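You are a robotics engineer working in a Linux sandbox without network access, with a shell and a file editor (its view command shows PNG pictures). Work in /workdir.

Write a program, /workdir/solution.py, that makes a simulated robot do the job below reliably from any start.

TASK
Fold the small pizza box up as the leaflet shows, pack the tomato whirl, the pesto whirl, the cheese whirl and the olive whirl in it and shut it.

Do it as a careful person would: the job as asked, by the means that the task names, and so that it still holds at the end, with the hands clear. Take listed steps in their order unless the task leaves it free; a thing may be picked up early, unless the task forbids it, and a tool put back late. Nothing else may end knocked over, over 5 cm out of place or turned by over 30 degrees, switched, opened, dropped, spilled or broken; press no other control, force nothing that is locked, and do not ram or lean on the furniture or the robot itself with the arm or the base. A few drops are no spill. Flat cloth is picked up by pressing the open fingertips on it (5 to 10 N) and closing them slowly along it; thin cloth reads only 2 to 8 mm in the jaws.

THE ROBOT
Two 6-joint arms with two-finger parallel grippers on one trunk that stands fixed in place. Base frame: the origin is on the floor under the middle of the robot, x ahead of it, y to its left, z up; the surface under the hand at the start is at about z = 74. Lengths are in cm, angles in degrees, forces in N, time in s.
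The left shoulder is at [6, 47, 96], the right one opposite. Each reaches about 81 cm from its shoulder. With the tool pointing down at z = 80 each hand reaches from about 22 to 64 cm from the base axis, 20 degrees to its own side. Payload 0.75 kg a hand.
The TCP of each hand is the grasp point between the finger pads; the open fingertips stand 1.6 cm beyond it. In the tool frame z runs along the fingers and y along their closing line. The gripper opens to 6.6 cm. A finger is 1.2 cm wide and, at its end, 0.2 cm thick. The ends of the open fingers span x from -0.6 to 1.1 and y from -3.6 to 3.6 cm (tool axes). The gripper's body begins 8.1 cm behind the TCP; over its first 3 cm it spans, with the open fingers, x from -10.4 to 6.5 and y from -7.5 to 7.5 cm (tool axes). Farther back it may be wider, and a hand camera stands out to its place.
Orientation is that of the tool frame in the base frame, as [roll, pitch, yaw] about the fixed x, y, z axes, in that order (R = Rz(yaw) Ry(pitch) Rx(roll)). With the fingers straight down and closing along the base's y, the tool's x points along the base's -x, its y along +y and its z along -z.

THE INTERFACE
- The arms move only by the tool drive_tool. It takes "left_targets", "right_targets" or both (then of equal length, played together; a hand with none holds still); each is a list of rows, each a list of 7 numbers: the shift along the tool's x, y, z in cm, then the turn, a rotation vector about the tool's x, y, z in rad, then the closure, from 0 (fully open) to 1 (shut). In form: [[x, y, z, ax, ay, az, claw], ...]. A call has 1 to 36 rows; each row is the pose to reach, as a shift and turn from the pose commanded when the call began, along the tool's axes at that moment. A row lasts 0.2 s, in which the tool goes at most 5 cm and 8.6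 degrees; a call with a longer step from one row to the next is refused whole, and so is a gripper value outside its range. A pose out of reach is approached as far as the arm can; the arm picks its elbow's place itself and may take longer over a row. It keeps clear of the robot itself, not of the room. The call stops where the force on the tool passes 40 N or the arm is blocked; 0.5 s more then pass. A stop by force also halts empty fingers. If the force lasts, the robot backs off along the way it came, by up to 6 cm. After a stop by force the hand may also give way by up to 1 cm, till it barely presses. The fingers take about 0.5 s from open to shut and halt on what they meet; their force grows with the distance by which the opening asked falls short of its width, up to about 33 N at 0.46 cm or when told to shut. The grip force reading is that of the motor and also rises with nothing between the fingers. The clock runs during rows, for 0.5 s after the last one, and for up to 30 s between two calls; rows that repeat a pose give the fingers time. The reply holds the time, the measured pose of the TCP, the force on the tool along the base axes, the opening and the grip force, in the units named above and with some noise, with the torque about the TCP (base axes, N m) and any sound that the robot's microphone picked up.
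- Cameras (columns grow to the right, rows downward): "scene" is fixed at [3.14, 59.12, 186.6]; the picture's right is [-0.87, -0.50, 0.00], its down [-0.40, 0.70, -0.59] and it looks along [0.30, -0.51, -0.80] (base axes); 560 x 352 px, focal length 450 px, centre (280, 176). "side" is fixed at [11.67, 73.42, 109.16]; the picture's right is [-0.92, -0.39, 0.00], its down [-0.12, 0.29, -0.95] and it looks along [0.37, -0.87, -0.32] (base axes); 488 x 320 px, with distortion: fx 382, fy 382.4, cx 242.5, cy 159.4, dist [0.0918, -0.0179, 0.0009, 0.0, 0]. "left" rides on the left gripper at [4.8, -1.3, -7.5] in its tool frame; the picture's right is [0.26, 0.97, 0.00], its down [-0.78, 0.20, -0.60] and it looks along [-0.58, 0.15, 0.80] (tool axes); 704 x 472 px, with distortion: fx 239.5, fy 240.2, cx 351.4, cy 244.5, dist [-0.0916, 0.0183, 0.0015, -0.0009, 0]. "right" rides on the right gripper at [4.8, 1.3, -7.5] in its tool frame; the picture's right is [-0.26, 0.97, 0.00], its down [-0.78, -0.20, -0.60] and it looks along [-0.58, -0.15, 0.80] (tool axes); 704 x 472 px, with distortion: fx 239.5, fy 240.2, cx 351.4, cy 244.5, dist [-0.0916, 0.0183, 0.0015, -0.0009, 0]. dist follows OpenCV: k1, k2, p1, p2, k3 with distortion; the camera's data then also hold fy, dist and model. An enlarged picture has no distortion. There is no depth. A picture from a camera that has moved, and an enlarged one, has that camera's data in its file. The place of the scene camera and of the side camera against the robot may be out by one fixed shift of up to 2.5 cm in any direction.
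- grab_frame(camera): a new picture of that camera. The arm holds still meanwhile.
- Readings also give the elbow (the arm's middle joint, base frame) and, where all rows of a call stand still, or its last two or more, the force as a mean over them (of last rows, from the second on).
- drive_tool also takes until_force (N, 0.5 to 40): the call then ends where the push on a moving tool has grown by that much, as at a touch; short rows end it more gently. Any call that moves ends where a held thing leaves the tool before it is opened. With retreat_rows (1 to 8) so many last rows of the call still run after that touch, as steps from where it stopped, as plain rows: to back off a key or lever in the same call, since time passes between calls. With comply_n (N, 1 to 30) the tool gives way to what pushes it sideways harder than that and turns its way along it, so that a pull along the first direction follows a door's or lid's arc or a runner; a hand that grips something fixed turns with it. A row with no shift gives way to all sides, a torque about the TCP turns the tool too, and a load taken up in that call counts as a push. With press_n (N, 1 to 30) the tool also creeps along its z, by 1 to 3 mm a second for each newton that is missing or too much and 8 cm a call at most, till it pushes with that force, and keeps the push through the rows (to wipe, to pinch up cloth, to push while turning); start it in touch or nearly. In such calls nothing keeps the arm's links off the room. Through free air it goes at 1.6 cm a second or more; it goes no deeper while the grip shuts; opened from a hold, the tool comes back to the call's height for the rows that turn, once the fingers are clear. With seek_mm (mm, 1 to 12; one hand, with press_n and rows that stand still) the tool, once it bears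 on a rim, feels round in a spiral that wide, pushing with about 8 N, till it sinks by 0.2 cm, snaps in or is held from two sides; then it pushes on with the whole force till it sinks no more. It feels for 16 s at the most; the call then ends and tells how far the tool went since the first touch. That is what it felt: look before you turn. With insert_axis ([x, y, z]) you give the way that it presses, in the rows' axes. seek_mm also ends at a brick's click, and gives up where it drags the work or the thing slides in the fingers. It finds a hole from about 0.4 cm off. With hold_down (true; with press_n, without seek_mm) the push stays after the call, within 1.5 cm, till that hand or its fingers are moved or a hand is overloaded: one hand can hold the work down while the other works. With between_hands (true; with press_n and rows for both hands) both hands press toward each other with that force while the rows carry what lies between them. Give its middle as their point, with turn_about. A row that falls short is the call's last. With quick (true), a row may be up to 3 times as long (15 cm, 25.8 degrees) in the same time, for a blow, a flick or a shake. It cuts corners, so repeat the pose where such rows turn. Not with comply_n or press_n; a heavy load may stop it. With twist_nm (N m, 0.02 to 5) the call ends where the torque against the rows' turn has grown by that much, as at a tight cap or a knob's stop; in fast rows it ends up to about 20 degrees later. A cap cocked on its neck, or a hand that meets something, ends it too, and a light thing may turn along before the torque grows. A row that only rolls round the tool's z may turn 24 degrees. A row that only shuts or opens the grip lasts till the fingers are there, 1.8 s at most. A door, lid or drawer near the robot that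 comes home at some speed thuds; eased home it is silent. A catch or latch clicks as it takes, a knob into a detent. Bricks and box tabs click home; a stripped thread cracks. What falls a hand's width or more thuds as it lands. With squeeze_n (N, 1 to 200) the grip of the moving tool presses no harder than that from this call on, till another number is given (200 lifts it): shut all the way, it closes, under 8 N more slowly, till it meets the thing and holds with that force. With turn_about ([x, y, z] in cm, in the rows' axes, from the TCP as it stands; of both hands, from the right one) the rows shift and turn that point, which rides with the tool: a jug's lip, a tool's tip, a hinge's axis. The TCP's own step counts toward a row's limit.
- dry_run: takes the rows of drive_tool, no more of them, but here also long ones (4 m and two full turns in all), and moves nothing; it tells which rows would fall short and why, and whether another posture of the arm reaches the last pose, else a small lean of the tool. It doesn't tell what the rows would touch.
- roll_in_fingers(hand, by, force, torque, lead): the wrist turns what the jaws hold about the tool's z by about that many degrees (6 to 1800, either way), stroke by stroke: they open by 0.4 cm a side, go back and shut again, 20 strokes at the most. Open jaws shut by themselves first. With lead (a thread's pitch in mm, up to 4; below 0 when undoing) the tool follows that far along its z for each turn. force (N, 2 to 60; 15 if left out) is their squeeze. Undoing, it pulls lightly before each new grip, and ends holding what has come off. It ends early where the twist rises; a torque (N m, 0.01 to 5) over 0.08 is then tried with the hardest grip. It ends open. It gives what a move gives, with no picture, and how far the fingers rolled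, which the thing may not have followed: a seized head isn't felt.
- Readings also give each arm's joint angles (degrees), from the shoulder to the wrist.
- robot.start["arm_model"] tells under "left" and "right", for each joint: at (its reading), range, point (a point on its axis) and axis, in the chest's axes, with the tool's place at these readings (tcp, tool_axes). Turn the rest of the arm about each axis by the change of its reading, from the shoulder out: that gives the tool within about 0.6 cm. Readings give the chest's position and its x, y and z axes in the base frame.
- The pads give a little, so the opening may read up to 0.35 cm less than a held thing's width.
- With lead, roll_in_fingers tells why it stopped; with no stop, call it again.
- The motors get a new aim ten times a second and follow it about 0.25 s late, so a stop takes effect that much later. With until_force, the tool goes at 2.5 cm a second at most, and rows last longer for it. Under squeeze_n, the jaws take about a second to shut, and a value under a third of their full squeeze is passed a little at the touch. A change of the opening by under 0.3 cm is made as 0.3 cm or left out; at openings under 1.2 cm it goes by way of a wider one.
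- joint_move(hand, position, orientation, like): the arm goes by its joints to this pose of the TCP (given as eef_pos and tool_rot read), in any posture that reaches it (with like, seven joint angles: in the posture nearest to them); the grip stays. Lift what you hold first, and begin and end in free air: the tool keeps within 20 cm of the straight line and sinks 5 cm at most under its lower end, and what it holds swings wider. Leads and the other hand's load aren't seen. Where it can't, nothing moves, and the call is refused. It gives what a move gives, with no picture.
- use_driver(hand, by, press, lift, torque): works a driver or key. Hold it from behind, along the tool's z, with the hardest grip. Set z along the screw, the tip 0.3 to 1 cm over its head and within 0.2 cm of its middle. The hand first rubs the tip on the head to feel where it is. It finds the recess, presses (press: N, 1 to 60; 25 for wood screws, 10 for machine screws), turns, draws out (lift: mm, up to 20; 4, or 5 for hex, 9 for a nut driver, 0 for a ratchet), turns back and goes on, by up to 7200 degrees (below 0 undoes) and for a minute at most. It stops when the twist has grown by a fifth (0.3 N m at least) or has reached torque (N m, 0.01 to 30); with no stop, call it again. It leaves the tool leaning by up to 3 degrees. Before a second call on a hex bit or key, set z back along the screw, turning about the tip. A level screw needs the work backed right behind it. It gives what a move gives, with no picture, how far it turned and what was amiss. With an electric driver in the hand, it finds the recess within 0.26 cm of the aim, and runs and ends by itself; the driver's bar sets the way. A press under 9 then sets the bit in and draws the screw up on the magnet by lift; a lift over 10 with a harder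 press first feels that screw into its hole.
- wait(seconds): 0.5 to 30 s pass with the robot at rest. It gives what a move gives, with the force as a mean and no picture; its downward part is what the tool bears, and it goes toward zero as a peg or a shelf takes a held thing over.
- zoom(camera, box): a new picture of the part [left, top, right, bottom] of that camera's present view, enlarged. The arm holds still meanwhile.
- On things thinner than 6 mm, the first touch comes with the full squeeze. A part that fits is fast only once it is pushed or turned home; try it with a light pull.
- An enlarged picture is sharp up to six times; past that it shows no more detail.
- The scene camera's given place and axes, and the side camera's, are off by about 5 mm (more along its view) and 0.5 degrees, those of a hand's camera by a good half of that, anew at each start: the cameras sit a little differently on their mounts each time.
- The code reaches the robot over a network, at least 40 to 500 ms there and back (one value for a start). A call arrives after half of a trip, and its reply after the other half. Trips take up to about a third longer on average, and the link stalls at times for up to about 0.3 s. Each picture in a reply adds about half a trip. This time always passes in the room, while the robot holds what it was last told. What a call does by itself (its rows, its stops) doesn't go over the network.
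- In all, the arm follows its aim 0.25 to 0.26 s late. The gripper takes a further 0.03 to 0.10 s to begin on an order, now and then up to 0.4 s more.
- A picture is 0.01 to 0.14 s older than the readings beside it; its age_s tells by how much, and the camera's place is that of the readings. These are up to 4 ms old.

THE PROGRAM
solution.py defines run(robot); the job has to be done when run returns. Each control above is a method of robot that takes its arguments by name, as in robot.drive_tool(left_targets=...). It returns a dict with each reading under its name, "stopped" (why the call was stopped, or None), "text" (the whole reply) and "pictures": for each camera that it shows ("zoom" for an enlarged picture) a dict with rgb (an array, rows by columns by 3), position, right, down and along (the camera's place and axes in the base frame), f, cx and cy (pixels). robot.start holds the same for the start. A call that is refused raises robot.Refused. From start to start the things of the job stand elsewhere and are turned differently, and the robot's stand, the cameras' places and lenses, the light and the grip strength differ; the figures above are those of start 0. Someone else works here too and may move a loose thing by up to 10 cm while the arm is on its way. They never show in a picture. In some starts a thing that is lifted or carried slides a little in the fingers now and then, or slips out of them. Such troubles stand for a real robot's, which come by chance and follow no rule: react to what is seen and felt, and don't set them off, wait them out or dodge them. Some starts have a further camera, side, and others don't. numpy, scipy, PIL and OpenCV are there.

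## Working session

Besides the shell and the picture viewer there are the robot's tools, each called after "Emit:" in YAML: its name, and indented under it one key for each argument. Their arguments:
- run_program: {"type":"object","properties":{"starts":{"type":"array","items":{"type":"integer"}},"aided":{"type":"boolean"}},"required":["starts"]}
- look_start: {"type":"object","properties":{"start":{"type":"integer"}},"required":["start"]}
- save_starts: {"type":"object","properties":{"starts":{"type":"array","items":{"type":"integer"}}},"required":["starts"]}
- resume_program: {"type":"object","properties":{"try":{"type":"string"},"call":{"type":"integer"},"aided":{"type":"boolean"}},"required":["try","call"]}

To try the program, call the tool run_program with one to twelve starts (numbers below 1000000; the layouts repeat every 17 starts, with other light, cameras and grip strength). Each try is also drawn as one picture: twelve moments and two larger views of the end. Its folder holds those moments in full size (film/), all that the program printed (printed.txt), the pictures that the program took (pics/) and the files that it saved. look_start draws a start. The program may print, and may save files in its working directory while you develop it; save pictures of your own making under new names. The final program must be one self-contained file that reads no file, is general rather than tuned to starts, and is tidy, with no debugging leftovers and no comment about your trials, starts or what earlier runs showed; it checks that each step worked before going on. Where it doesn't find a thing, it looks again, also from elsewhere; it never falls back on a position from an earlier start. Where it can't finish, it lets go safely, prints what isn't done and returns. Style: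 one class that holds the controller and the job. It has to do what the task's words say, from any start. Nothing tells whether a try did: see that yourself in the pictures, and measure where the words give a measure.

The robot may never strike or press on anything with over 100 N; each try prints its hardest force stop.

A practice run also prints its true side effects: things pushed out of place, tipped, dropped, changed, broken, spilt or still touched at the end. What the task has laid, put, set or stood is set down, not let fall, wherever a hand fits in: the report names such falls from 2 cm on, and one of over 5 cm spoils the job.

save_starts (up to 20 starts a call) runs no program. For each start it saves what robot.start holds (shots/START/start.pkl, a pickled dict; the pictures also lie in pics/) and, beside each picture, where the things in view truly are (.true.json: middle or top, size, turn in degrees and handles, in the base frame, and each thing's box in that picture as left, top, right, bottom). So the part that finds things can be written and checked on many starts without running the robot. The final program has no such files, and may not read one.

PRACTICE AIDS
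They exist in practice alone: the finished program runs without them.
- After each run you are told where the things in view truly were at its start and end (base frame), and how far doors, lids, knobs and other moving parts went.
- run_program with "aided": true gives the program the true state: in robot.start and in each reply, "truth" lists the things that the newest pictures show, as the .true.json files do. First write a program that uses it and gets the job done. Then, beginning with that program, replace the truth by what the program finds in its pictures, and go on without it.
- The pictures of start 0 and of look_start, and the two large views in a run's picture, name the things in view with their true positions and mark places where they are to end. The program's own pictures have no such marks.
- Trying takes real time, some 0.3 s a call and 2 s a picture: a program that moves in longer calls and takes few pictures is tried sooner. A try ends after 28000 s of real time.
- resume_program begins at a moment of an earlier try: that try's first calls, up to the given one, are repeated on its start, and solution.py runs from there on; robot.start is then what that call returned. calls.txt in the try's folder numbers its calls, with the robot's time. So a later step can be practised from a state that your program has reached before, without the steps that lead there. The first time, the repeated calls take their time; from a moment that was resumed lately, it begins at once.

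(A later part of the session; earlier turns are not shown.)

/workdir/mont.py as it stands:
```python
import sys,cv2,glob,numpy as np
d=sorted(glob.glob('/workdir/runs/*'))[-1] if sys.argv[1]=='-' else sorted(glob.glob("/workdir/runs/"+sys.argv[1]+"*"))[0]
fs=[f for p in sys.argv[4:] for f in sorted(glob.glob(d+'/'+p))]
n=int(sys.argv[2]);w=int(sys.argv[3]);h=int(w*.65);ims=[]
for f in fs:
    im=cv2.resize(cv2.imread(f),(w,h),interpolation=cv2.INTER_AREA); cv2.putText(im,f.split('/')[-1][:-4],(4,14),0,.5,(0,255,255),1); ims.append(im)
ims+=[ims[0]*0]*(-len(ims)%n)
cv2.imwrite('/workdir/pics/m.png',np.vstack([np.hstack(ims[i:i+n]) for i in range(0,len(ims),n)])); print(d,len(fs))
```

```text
truly, at the end (base frame, cm): small pizza box middle [35.6, 5.7, 74.1], turned -179.0 degrees; tomato whirl middle [33.4, 3.2, 75.4], turned -79.0 degrees; small pizza box inside top [35.6, 5.5, 74.3], turned -179.0 degrees; pesto whirl middle [39.9, 3.1, 75.4], turned -45.0 degrees; cheese whirl middle [33.4, 9.5, 75.4], turned 23.0 degrees; olive whirl middle [40.0, 9.7, 75.4], turned 92.0 degrees; small baking tray middle [38.9, -39.2, 74.5], turned -115.0 degrees; small pizza box wall top middle [35.4, 14.1, 79.3], turned to 85.7 degrees (shut 90.0, open 0.0); small pizza box front wall middle [35.4, 14.4, 76.7], turned to 89.5 degrees (shut 90.0, open 0.0); small pizza box inner wall middle [35.4, 13.7, 76.8], turned to 93.5 degrees (shut 90.0, open 0.0); small pizza box right front ear middle [30.2, 14.0, 76.7], turned to 89.6 degrees (shut 90.0, open 0.0); small pizza box left front ear middle [40.7, 14.1, 76.7], turned to 89.6 degrees (shut 90.0, open 0.0); small pizza box lid flap middle [35.4, 13.2, 76.5], turned to 85.5 degrees (shut 90.0, open 0.0); small pizza box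 back wall middle [35.7, -3.0, 76.7], turned to 87.9 degrees (shut 90.0, open 0.0); small pizza box right back ear middle [30.4, -2.7, 76.7], turned to 89.5 degrees (shut 90.0, open 0.0); small pizza box left back ear middle [41.0, -2.5, 76.7], turned to 89.5 degrees (shut 90.0, open 0.0)
truly, parts that move: small pizza box right back ear turns from 90 (shut) to 0 (open) degrees: 0 at the start, -6.5 to 172 on the way, 89.5 at the end; small pizza box right lid wing turns from 90 (shut) to 0 (open) degrees: 0 at the start, 0 to 172 on the way, 90.3 at the end; small pizza box back wall turns from 90 (shut) to 0 (open) degrees: -0 at the start, -0.6 to 90.5 on the way, 87.9 at the end; small pizza box lid turns from 90 (shut) to 0 (open) degrees: 0 at the start, -1.2 to 94.4 on the way, 94.4 at the end; small pizza box right side turns from 90 (shut) to 0 (open) degrees: -0 at the start, -0 to 138.3 on the way, 89.6 at the end; small pizza box lid flap turns from 90 (shut) to 0 (open) degrees: 0 at the start, 0 to 116.5 on the way, 85.5 at the end; small pizza box left lid wing turns from 90 (shut) to 0 (open) degrees: 0 at the start, 0 to 172 on the way, 89.3 at the end; small pizza box left back ear turns from 90 (shut) to 0 (open) degrees: 0 at the start, -8.6 to 170.6 on the way, 89.5 at the end
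The box is packed and shut.

start 261: the program ran to its end; ended at 1541 s after 730 calls; force stops 0; side effects: wj whirl1 broken; picture: runs/108_start261/film.png
truly, at the start (base frame, cm): small pizza box middle [41.1, 9.7, 74.1], turned 151.0 degrees; tomato whirl middle [28.7, -32.3, 75.5], turned -98.0 degrees; small pizza box inside top [41.1, 9.5, 74.3], turned 151.0 degrees; pesto whirl middle [27.5, -40.8, 75.5], turned -28.0 degrees; cheese whirl middle [37.2, -33.5, 75.5], turned 42.0 degrees; olive whirl middle [36.0, -42.0, 75.5], turned 112.0 degrees; small pizza box lid middle [30.5, -9.5, 74.1], turned to 0.0 degrees (shut 90.0, open 0.0); small pizza box right lid wing middle [21.9, -5.1, 74.1], turned to 0.0 degrees (shut 90.0, open 0.0); small pizza box back wall middle [35.7, -0.1, 74.1], turned to -0.0 degrees (shut 90.0, open 0.0); small pizza box right back ear middle [26.4, 5.1, 74.1], turned to 0.0 degrees (shut 90.0, open 0.0); small pizza box left lid wing middle [38.8, -14.5, 74.1], turned to 0.0 degrees (shut 90.0, open 0.0); small pizza box lid flap middle [25.5, -18.4, 74.1], turned to 0.0 degrees (shut 90.0, open 0.0); small pizza box left back ear middle [45.1, -5.3, 74.1], turned to 0.0 degrees (shut 90.0, open 0.0); small pizza box right side middle [31.8, 14.9, 74.1], turned to -0.0 degrees (shut 90.0, open 0.0); small baking tray middle [32.4, -37.2, 74.5], turned -98.0 degrees; small pizza box left side middle [50.5, 4.5, 74.1], turned to -0.0 degrees (shut 90.0, open 0.0)
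truly, at the end (base frame, cm): small pizza box middle [35.4, 7.0, 74.1], turned -179.0 degrees; tomato whirl middle [33.4, 4.6, 75.4], turned -59.0 degrees; small pizza box inside top [35.4, 6.8, 74.3], turned -179.0 degrees; pesto whirl middle [38.9, 5.1, 75.3], turned -29.0 degrees; cheese whirl middle [33.7, 10.8, 75.4], turned 17.0 degrees; olive whirl middle [39.8, 11.4, 75.4], turned 119.0 degrees; small baking tray middle [32.4, -37.2, 74.5], turned -98.0 degrees; small pizza box wall top middle [35.3, 15.4, 79.3], turned to 86.6 degrees (shut 90.0, open 0.0); small pizza box front wall middle [35.3, 15.7, 76.7], turned to 89.4 degrees (shut 90.0, open 0.0); small pizza box lid flap middle [35.3, 14.5, 77.7], turned to 88.7 degrees (shut 90.0, open 0.0); small pizza box inner wall middle [35.3, 15.0, 76.8], turned to 92.6 degrees (shut 90.0, open 0.0); small pizza box right front ear middle [30.0, 15.3, 76.7], turned to 89.6 degrees (shut 90.0, open 0.0); small pizza box left front ear middle [40.5, 15.4, 76.7], turned to 89.6 degrees (shut 90.0, open 0.0); small pizza box back wall middle [35.5, -1.8, 76.7], turned to 87.4 degrees (shut 90.0, open 0.0); small pizza box right back ear middle [30.2, -1.4, 76.7], turned to 89.8 degrees (shut 90.0, open 0.0); small pizza box lid middle [35.4, 6.3, 79.5], turned to 90.6 degrees (shut 90.0, open 0.0)
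truly, parts that move: small pizza box lid turns from 90 (shut) to 0 (open) degrees: 0 at the start, -1.1 to 90.6 on the way, 90.6 at the end; small pizza box right lid wing turns from 90 (shut) to 0 (open) degrees: 0 at the start, 0 to 168.4 on the way, 88.5 at the end; small pizza box back wall turns from 90 (shut) to 0 (open) degrees: -0 at the start, -0.6 to 90.9 on the way, 87.4 at the end; small pizza box right back ear turns from 90 (shut) to 0 (open) degrees: 0 at the start, -10.3 to 172 on the way, 89.8 at the end; small pizza box left lid wing turns from 90 (shut) to 0 (open) degrees: 0 at the start, 0 to 172 on the way, 87.9 at the end; small pizza box lid flap turns from 90 (shut) to 0 (open) degrees: 0 at the start, 0 to 122.4 on the way, 88.7 at the end; small pizza box left back ear turns from 90 (shut) to 0 (open) degrees: 0 at the start, -6.2 to 172 on the way, 89.8 at the end; small pizza box right side turns from 90 (shut) to 0 (open) degrees: -0 at the start, -0 to 140 on the way, 89.3 at the end
The box is packed and shut.

start 262: the program ran to its end; ended at 1691 s after 928 calls; force stops 1, the hardest at 40 N; side effects: none; picture: runs/108_start262/film.png
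truly, at the start (base frame, cm): small pizza box middle [41.1, 7.8, 74.1], turned -177.0 degrees; tomato whirl middle [35.7, -35.6, 75.5], turned -81.0 degrees; small pizza box inside top [41.1, 7.7, 74.3], turned -177.0 degrees; pesto whirl middle [37.1, -44.1, 75.5], turned -11.0 degrees; cheese whirl middle [44.2, -34.2, 75.5], turned 59.0 degrees; olive whirl middle [45.6, -42.7, 75.5], turned 129.0 degrees; small pizza box right back ear middle [31.0, -3.9, 74.1], turned to 0.0 degrees (shut 90.0, open 0.0); small pizza box right lid wing middle [32.6, -14.9, 74.1], turned to 0.0 degrees (shut 90.0, open 0.0); small pizza box right side middle [30.4, 7.3, 74.1], turned to -0.0 degrees (shut 90.0, open 0.0); small pizza box back wall middle [41.7, -3.4, 74.1], turned to -0.0 degrees (shut 90.0, open 0.0); small pizza box lid middle [42.2, -14.1, 74.1], turned to 0.0 degrees (shut 90.0, open 0.0); small pizza box lid flap middle [42.8, -24.3, 74.1], turned to 0.0 degrees (shut 90.0, open 0.0); small pizza box right front ear middle [29.8, 18.5, 74.1], turned to -0.0 degrees (shut 90.0, open 0.0); small pizza box left back ear middle [52.4, -2.8, 74.1], turned to 0.0 degrees (shut 90.0, open 0.0); small pizza box left lid wing middle [51.9, -13.9, 74.1], turned to 0.0 degrees (shut 90.0, open 0.0); small baking tray middle [40.7, -39.2, 74.5], turned -81.0 degrees
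truly, at the end (base frame, cm): small pizza box middle [34.7, 6.0, 74.1], turned -180.0 degrees; tomato whirl middle [32.7, 3.3, 75.4], turned -64.0 degrees; small pizza box inside top [34.7, 5.8, 74.3], turned -180.0 degrees; pesto whirl middle [38.8, 3.4, 75.4], turned -17.0 degrees; cheese whirl middle [32.8, 9.3, 75.4], turned 70.0 degrees; olive whirl middle [39.1, 9.9, 75.4], turned 123.0 degrees; small pizza box wall top middle [34.7, 14.3, 79.3], turned to 85.2 degrees (shut 90.0, open 0.0); small baking tray middle [40.7, -39.2, 74.5], turned -81.0 degrees; small pizza box front wall middle [34.7, 14.6, 76.7], turned to 89.5 degrees (shut 90.0, open 0.0); small pizza box inner wall middle [34.7, 13.9, 76.8], turned to 94.0 degrees (shut 90.0, open 0.0); small pizza box right front ear middle [29.5, 14.3, 76.7], turned to 89.6 degrees (shut 90.0, open 0.0); small pizza box left front ear middle [39.9, 14.3, 76.7], turned to 89.6 degrees (shut 90.0, open 0.0); small pizza box lid flap middle [34.7, 13.5, 76.5], turned to 85.3 degrees (shut 90.0, open 0.0); small pizza box back wall middle [34.7, -2.8, 76.7], turned to 87.8 degrees (shut 90.0, open 0.0); small pizza box right back ear middle [29.4, -2.4, 76.7], turned to 89.9 degrees (shut 90.0, open 0.0); small pizza box left back ear middle [40.0, -2.4, 76.7], turned to 89.9 degrees (shut 90.0, open 0.0)
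truly, parts that move: small pizza box right back ear turns from 90 (shut) to 0 (open) degrees: 0 at the start, -7.8 to 172 on the way, 89.9 at the end; small pizza box right lid wing turns from 90 (shut) to 0 (open) degrees: 0 at the start, 0 to 170.7 on the way, 91.4 at the end; small pizza box right side turns from 90 (shut) to 0 (open) degrees: -0 at the start, -0 to 139.2 on the way, 89.6 at the end; small pizza box back wall turns from 90 (shut) to 0 (open) degrees: -0 at the start, -4.6 to 90.6 on the way, 87.8 at the end; small pizza box lid turns from 90 (shut) to 0 (open) degrees: 0 at the start, -1.1 to 94.5 on the way, 94.5 at the end; small pizza box lid flap turns from 90 (shut) to 0 (open) degrees: 0 at the start, 0 to 118.4 on the way, 85.3 at the end; small pizza box right front ear turns from 90 (shut) to 0 (open) degrees: -0 at the start, -7.8 to 147.8 on the way, 89.6 at the end; small pizza box left back ear turns from 90 (shut) to 0 (open) degrees: 0 at the start, -9.8 to 172 on the way, 89.9 at the end
The box is packed and shut.

start 263: the program ran to its end; ended at 1540 s after 776 calls; force stops 5, the hardest at 40 N; side effects: none; picture: runs/108_start263/film.png
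truly, at the start (base frame, cm): small pizza box middle [43.1, 11.3, 74.1], turned 174.0 degrees; tomato whirl middle [32.3, -39.1, 75.5], turned -85.0 degrees; small pizza box inside top [43.1, 11.1, 74.3], turned 174.0 degrees; pesto whirl middle [33.0, -47.6, 75.5], turned -15.0 degrees; cheese whirl middle [40.8, -38.3, 75.5], turned 55.0 degrees; olive whirl middle [41.5, -46.9, 75.5], turned 125.0 degrees; small pizza box right back ear middle [31.2, 1.4, 74.1], turned to 0.0 degrees (shut 90.0, open 0.0); small pizza box right lid wing middle [31.0, -9.8, 74.1], turned to 0.0 degrees (shut 90.0, open 0.0); small pizza box back wall middle [41.9, 0.1, 74.1], turned to -0.0 degrees (shut 90.0, open 0.0); small pizza box right side middle [32.5, 12.5, 74.1], turned to -0.0 degrees (shut 90.0, open 0.0); small pizza box lid middle [40.7, -10.5, 74.1], turned to 0.0 degrees (shut 90.0, open 0.0); small baking tray middle [36.9, -43.0, 74.5], turned -85.0 degrees; small pizza box lid flap middle [39.6, -20.7, 74.1], turned to 0.0 degrees (shut 90.0, open 0.0); small pizza box left back ear middle [52.5, -1.0, 74.1], turned to 0.0 degrees (shut 90.0, open 0.0); small pizza box left lid wing middle [50.3, -11.9, 74.1], turned to 0.0 degrees (shut 90.0, open 0.0); small pizza box right front ear middle [33.7, 23.7, 74.1], turned to -0.0 degrees (shut 90.0, open 0.0)
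truly, at the end (base frame, cm): small pizza box middle [34.5, 6.6, 74.1], turned -179.0 degrees; tomato whirl middle [32.6, 3.9, 75.4], turned -86.0 degrees; small pizza box inside top [34.5, 6.5, 74.3], turned -179.0 degrees; pesto whirl middle [38.6, 4.2, 75.4], turned -14.0 degrees; cheese whirl middle [32.6, 10.0, 75.4], turned 55.0 degrees; olive whirl middle [38.8, 10.8, 75.4], turned 126.0 degrees; small pizza box wall top middle [34.4, 15.0, 79.3], turned to 85.8 degrees (shut 90.0, open 0.0); small baking tray middle [36.9, -42.9, 74.5], turned -85.0 degrees; small pizza box front wall middle [34.4, 15.3, 76.7], turned to 89.5 degrees (shut 90.0, open 0.0); small pizza box inner wall middle [34.4, 14.6, 76.8], turned to 93.4 degrees (shut 90.0, open 0.0); small pizza box right front ear middle [29.1, 14.9, 76.7], turned to 89.6 degrees (shut 90.0, open 0.0); small pizza box left front ear middle [39.6, 15.0, 76.7], turned to 89.6 degrees (shut 90.0, open 0.0); small pizza box lid flap middle [34.4, 14.1, 76.5], turned to 85.1 degrees (shut 90.0, open 0.0); small pizza box back wall middle [34.6, -2.1, 76.7], turned to 87.7 degrees (shut 90.0, open 0.0); small pizza box right back ear middle [29.3, -1.8, 76.7], turned to 89.5 degrees (shut 90.0, open 0.0); small pizza box left back ear middle [39.9, -1.7, 76.7], turned to 89.5 degrees (shut 90.0, open 0.0)
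truly, parts that move: small pizza box right back ear turns from 90 (shut) to 0 (open) degrees: 0 at the start, -10.6 to 172 on the way, 89.5 at the end; small pizza box right lid wing turns from 90 (shut) to 0 (open) degrees: 0 at the start, 0 to 169.7 on the way, 90 at the end; small pizza box back wall turns from 90 (shut) to 0 (open) degrees: -0 at the start, -0.4 to 90.6 on the way, 87.7 at the end; small pizza box right side turns from 90 (shut) to 0 (open) degrees: -0 at the start, -0 to 139.8 on the way, 89.6 at the end; small pizza box lid turns from 90 (shut) to 0 (open) degrees: 0 at the start, -1.1 to 94.6 on the way, 94.6 at the end; small pizza box lid flap turns from 90 (shut) to 0 (open) degrees: 0 at the start, 0 to 116.9 on the way, 85.1 at the end; small pizza box left back ear turns from 90 (shut) to 0 (open) degrees: 0 at the start, -21 to 172 on the way, 89.5 at the end; small pizza box left lid wing turns from 90 (shut) to 0 (open) degrees: 0 at the start, 0 to 170.8 on the way, 89.2 at the end
The box is packed and shut.
```

```bash
cd /workdir; ls runs/108_start261 runs/108_start261/film; ls runs/108_start261/pics | tail -50 | tr '\n' ' '; tail -5 runs/108_start261/calls.txt | cut -c1-300
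```

```text
runs/108_start261:
calls.txt
film
film.png
pics
printed.txt
solution.py

runs/108_start261/film:
00_0s.png
01_51s.png
02_88s.png
03_151s.png
04_240s.png
05_334s.png
06_526s.png
07_702s.png
08_871s.png
09_1077s.png
10_1258s.png
11_1541s.png
652_left.json 652_left.png 656_right.json 656_right.png 659_right.json 659_right.png 662_right.json 662_right.png 666_right.json 666_right.png 675_right.json 675_right.png 682_right.json 682_right.png 685_right.json 685_right.png 687_right.json 687_right.png 689_right.json 689_right.png 699_right.json 699_right.png 704_right.json 704_right.png 707_right.json 707_right.png 709_right.json 709_right.png 711_right.json 711_right.png 720_right.json 720_right.png 726_right.json 726_right.png 729_right.json 729_right.png 731_right.json 731_right.png 733_right.json 733_right.png 741_right.json 741_right.png 746_right.json 746_right.png 748_left.json 748_left.png 770_left.json 770_left.png 792_left.json 792_left.png 726 1529.9 s drive_tool
727 1533.2 s drive_tool
728 1534.9 s drive_tool
729 1535.2 s grab_frame
730 1541.1 s drive_tool
```

View /workdir/runs/108_start261/film.png

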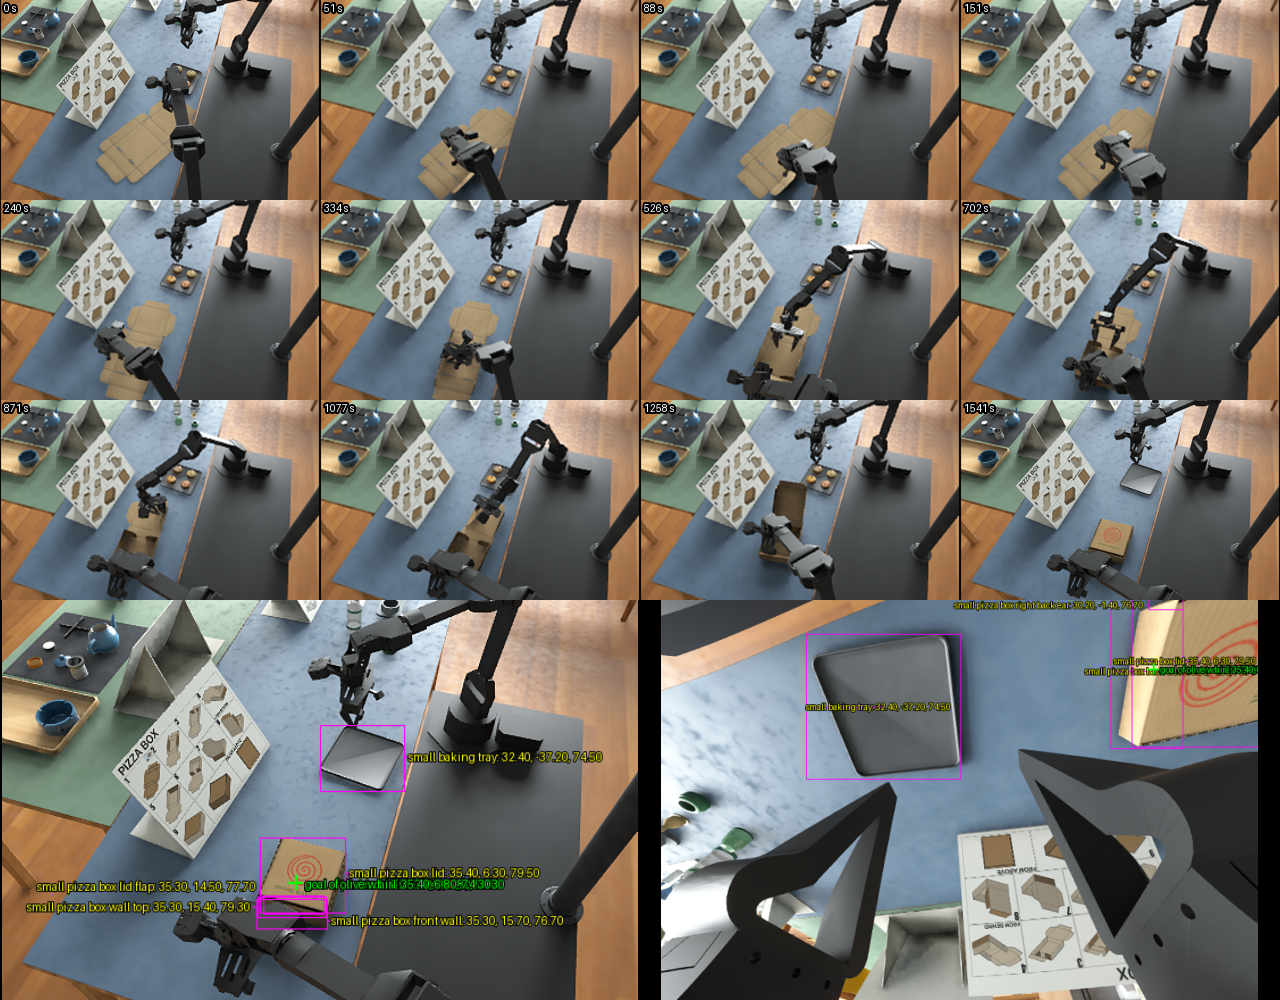

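```bash
cd /workdir && python3 mont.py 108_start261 3 520 pics/682_right.png pics/687_right.png pics/689_right.png pics/699_right.png pics/704_right.png pics/720_right.png pics/726_right.png pics/746_right.png pics/748_left.png pics/770_left.png pics/792_left.png pics/741_right.png
```

```text
/workdir/runs/108_start261 12
```

View /workdir/pics/m.png

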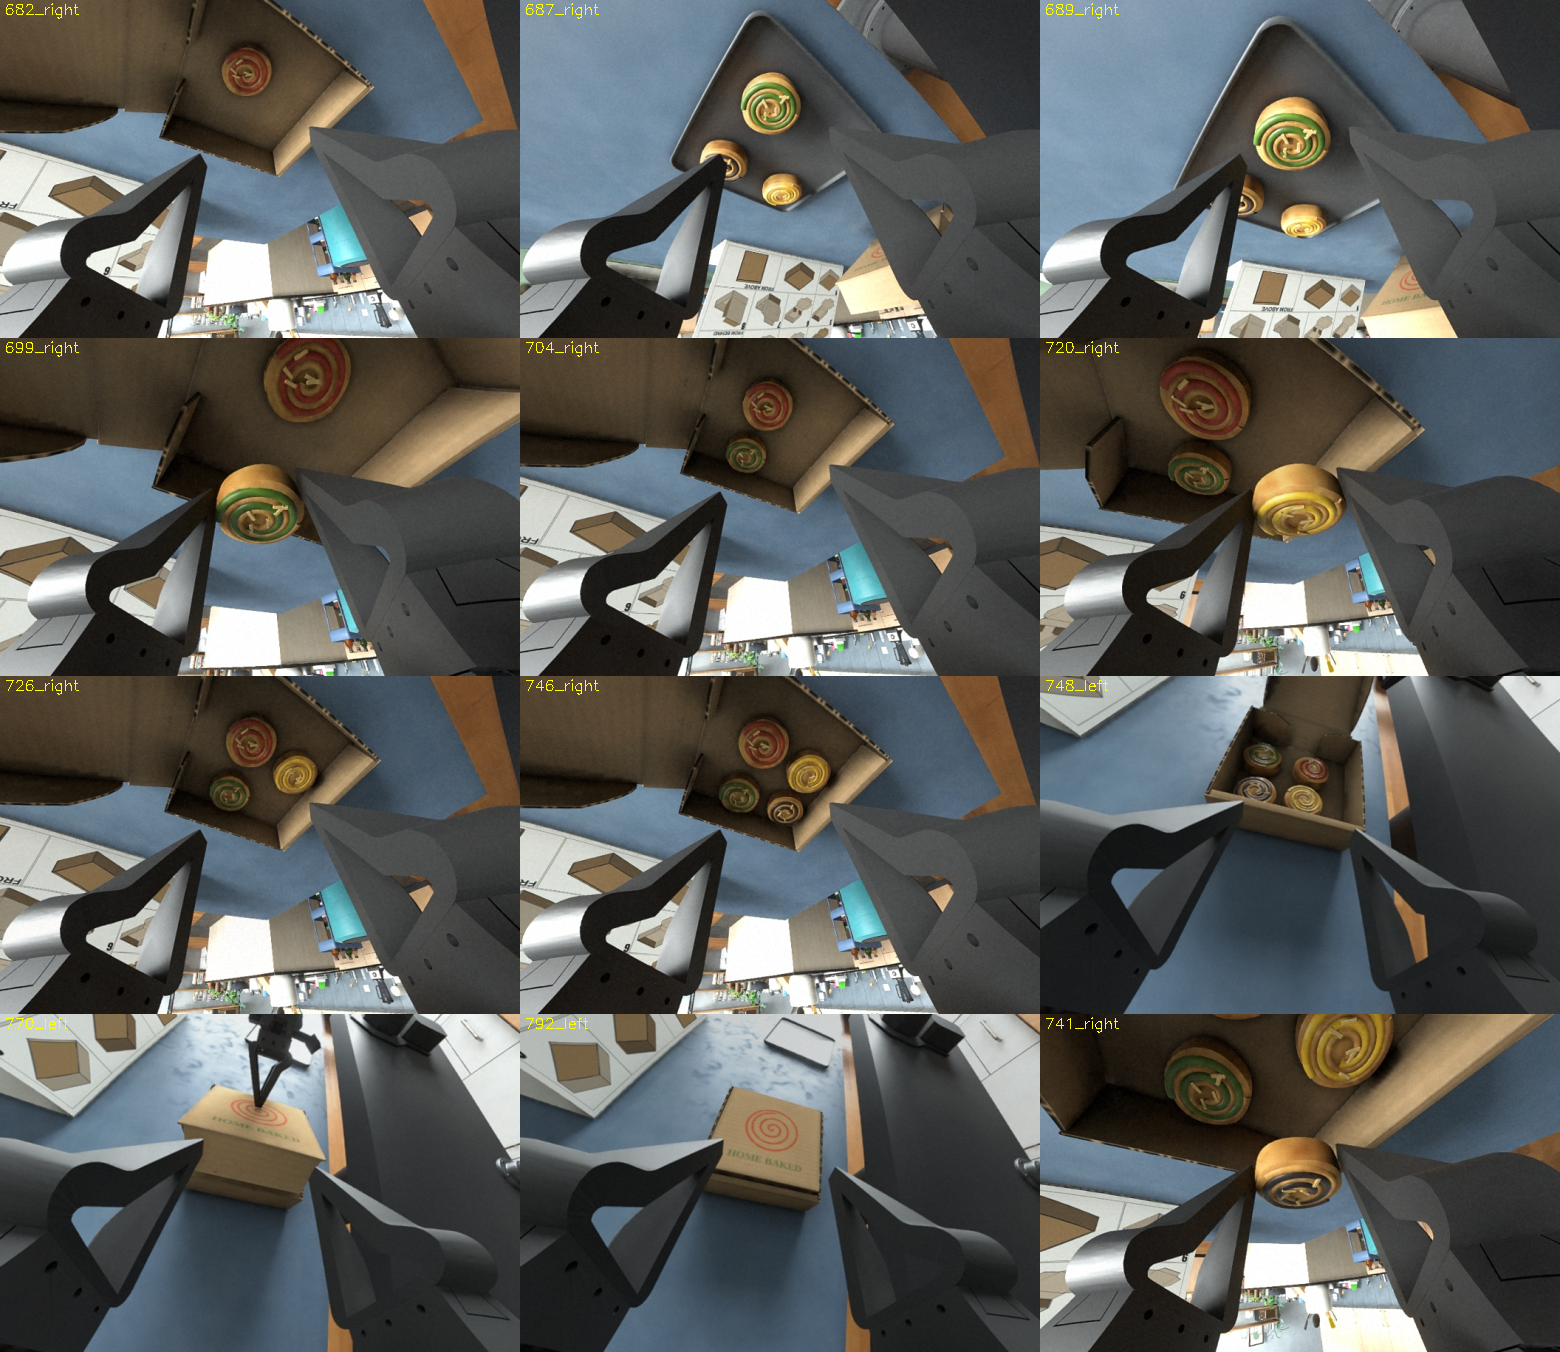

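```bash
cd /workdir && python3 - <<'E'
import glob,cv2,numpy as np
rows=[]
for n in (261,260,244):
    d=f'runs/108_start{n}' if n!=244 else 'runs/107_start244'
    R=sorted(glob.glob(d+'/pics/*_right.png')); L=sorted(glob.glob(d+'/pics/*_left.png'))
    r=R[-1]; k=int(r.split('/')[-1][:3]); L=[l for l in L if int(l.split('/')[-1][:3])>k]
    print(r,L)
    a=cv2.imread(r)[0:280,150:550]; b=cv2.imread(L[0] if n!=260 else L[-3])[0:280,150:550]; c=cv2.imread(L[-1])[40:320,150:550]
    f=lambda im:cv2.resize((255*(im/255.)**.65).astype(np.uint8),None,fx=1.5,fy=1.5,interpolation=cv2.INTER_CUBIC)
    rows.append(np.hstack([f(a),f(b),f(c)]))
cv2.imwrite('pics/m.png',np.vstack(rows))
E
```

```text
runs/108_start261/pics/746_right.png ['runs/108_start261/pics/748_left.png', 'runs/108_start261/pics/770_left.png', 'runs/108_start261/pics/792_left.png']
runs/108_start260/pics/741_right.png ['runs/108_start260/pics/743_left.png', 'runs/108_start260/pics/764_left.png', 'runs/108_start260/pics/787_left.png']
runs/107_start244/pics/754_right.png ['runs/107_start244/pics/757_left.png', 'runs/107_start244/pics/784_left.png', 'runs/107_start244/pics/786_left.png', 'runs/107_start244/pics/806_left.png', 'runs/107_start244/pics/817_left.png', 'runs/107_start244/pics/819_left.png', 'runs/107_start244/pics/836_left.png', 'runs/107_start244/pics/860_left.png']
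```

View /workdir/pics/m.png

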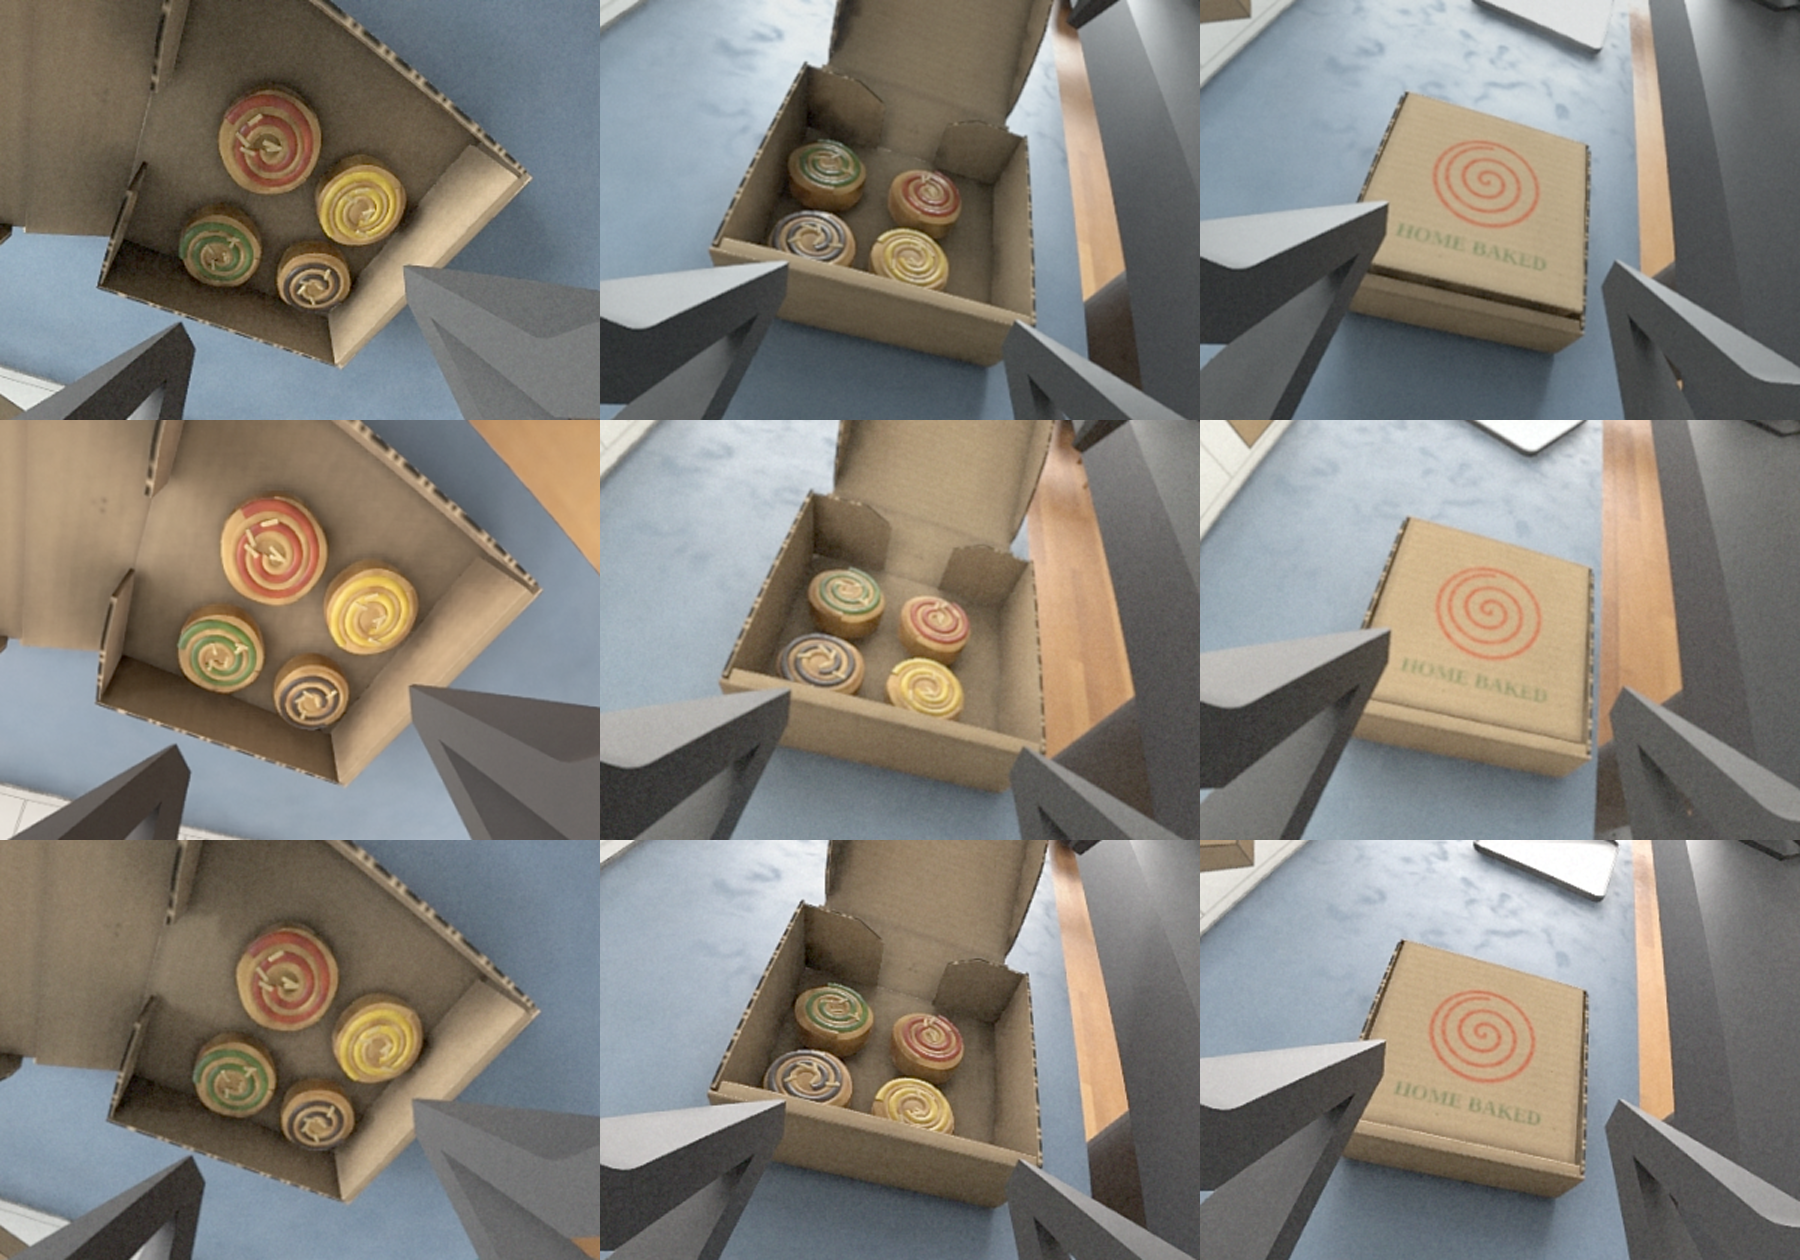

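```bash
cd /workdir && tail -52 runs/108_start261/calls.txt | awk '{printf "%s:%s%s ",$1,$2,($4=="grab_frame"?"G":"")}'; cat > solution.py <<'E'
import numpy as np
def run(robot):
    seen={}
    for cam in ("scene","left","right"):
        for t in robot.grab_frame(camera=cam).get('truth',[]): seen[t['name']]=t
    for n,t in seen.items():
        if 'whirl' in n or n=='small pizza box' or 'left' in n or n.endswith('lid') or 'back wall' in n: print(n.replace('small pizza',''),t.get('centre'),t.get('size') if 'whirl' in n else '',t.get('yaw'),t.get('tilt'),t.get('now'))
E
```

```text
679:1446.2G 680:1447.7 681:1450.4 682:1454.1 683:1456.1 684:1456.4G 685:1461.1 686:1461.4G 687:1463.7 688:1465.2 689:1466.4 690:1469.9 691:1471.4 692:1473.8 693:1479.1 694:1480.6 695:1482.1 696:1483.3 697:1484.6 698:1485.9 699:1487.1 700:1488.2 701:1489.5 702:1491.0 703:1492.5 704:1494.5 705:1496.0 706:1497.2 707:1497.6G 708:1499.7 709:1502.6 710:1503.9 711:1505.1 712:1506.5 713:1507.7 714:1508.9 715:1510.7 716:1511.8 717:1513.1 718:1514.1 719:1515.4 720:1517.3 721:1518.6 722:1522.2 723:1524.1 724:1526.3 725:1528.0 726:1529.9 727:1533.2 728:1534.9 729:1535.2G 730:1541.1 
```

```bash
cd /workdir && cp solution.py probe_stub.py && cp old/sol_108.py solution.py && cmp solution.py job.py && wc solution.py && cat probe_stub.py && ls runs | tail -15
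```

```text
 1788 11515 99179 solution.py
import numpy as np
def run(robot):
    seen={}
    for cam in ("scene","left","right"):
        for t in robot.grab_frame(camera=cam).get('truth',[]): seen[t['name']]=t
    for n,t in seen.items():
        if 'whirl' in n or n=='small pizza box' or 'left' in n or n.endswith('lid') or 'back wall' in n: print(n.replace('small pizza',''),t.get('centre'),t.get('size') if 'whirl' in n else '',t.get('yaw'),t.get('tilt'),t.get('now'))
107_start249
107_start250
107_start251
108_start252
108_start253
108_start254
108_start255
108_start256
108_start257
108_start258
108_start259
108_start260
108_start261
108_start262
108_start263
```

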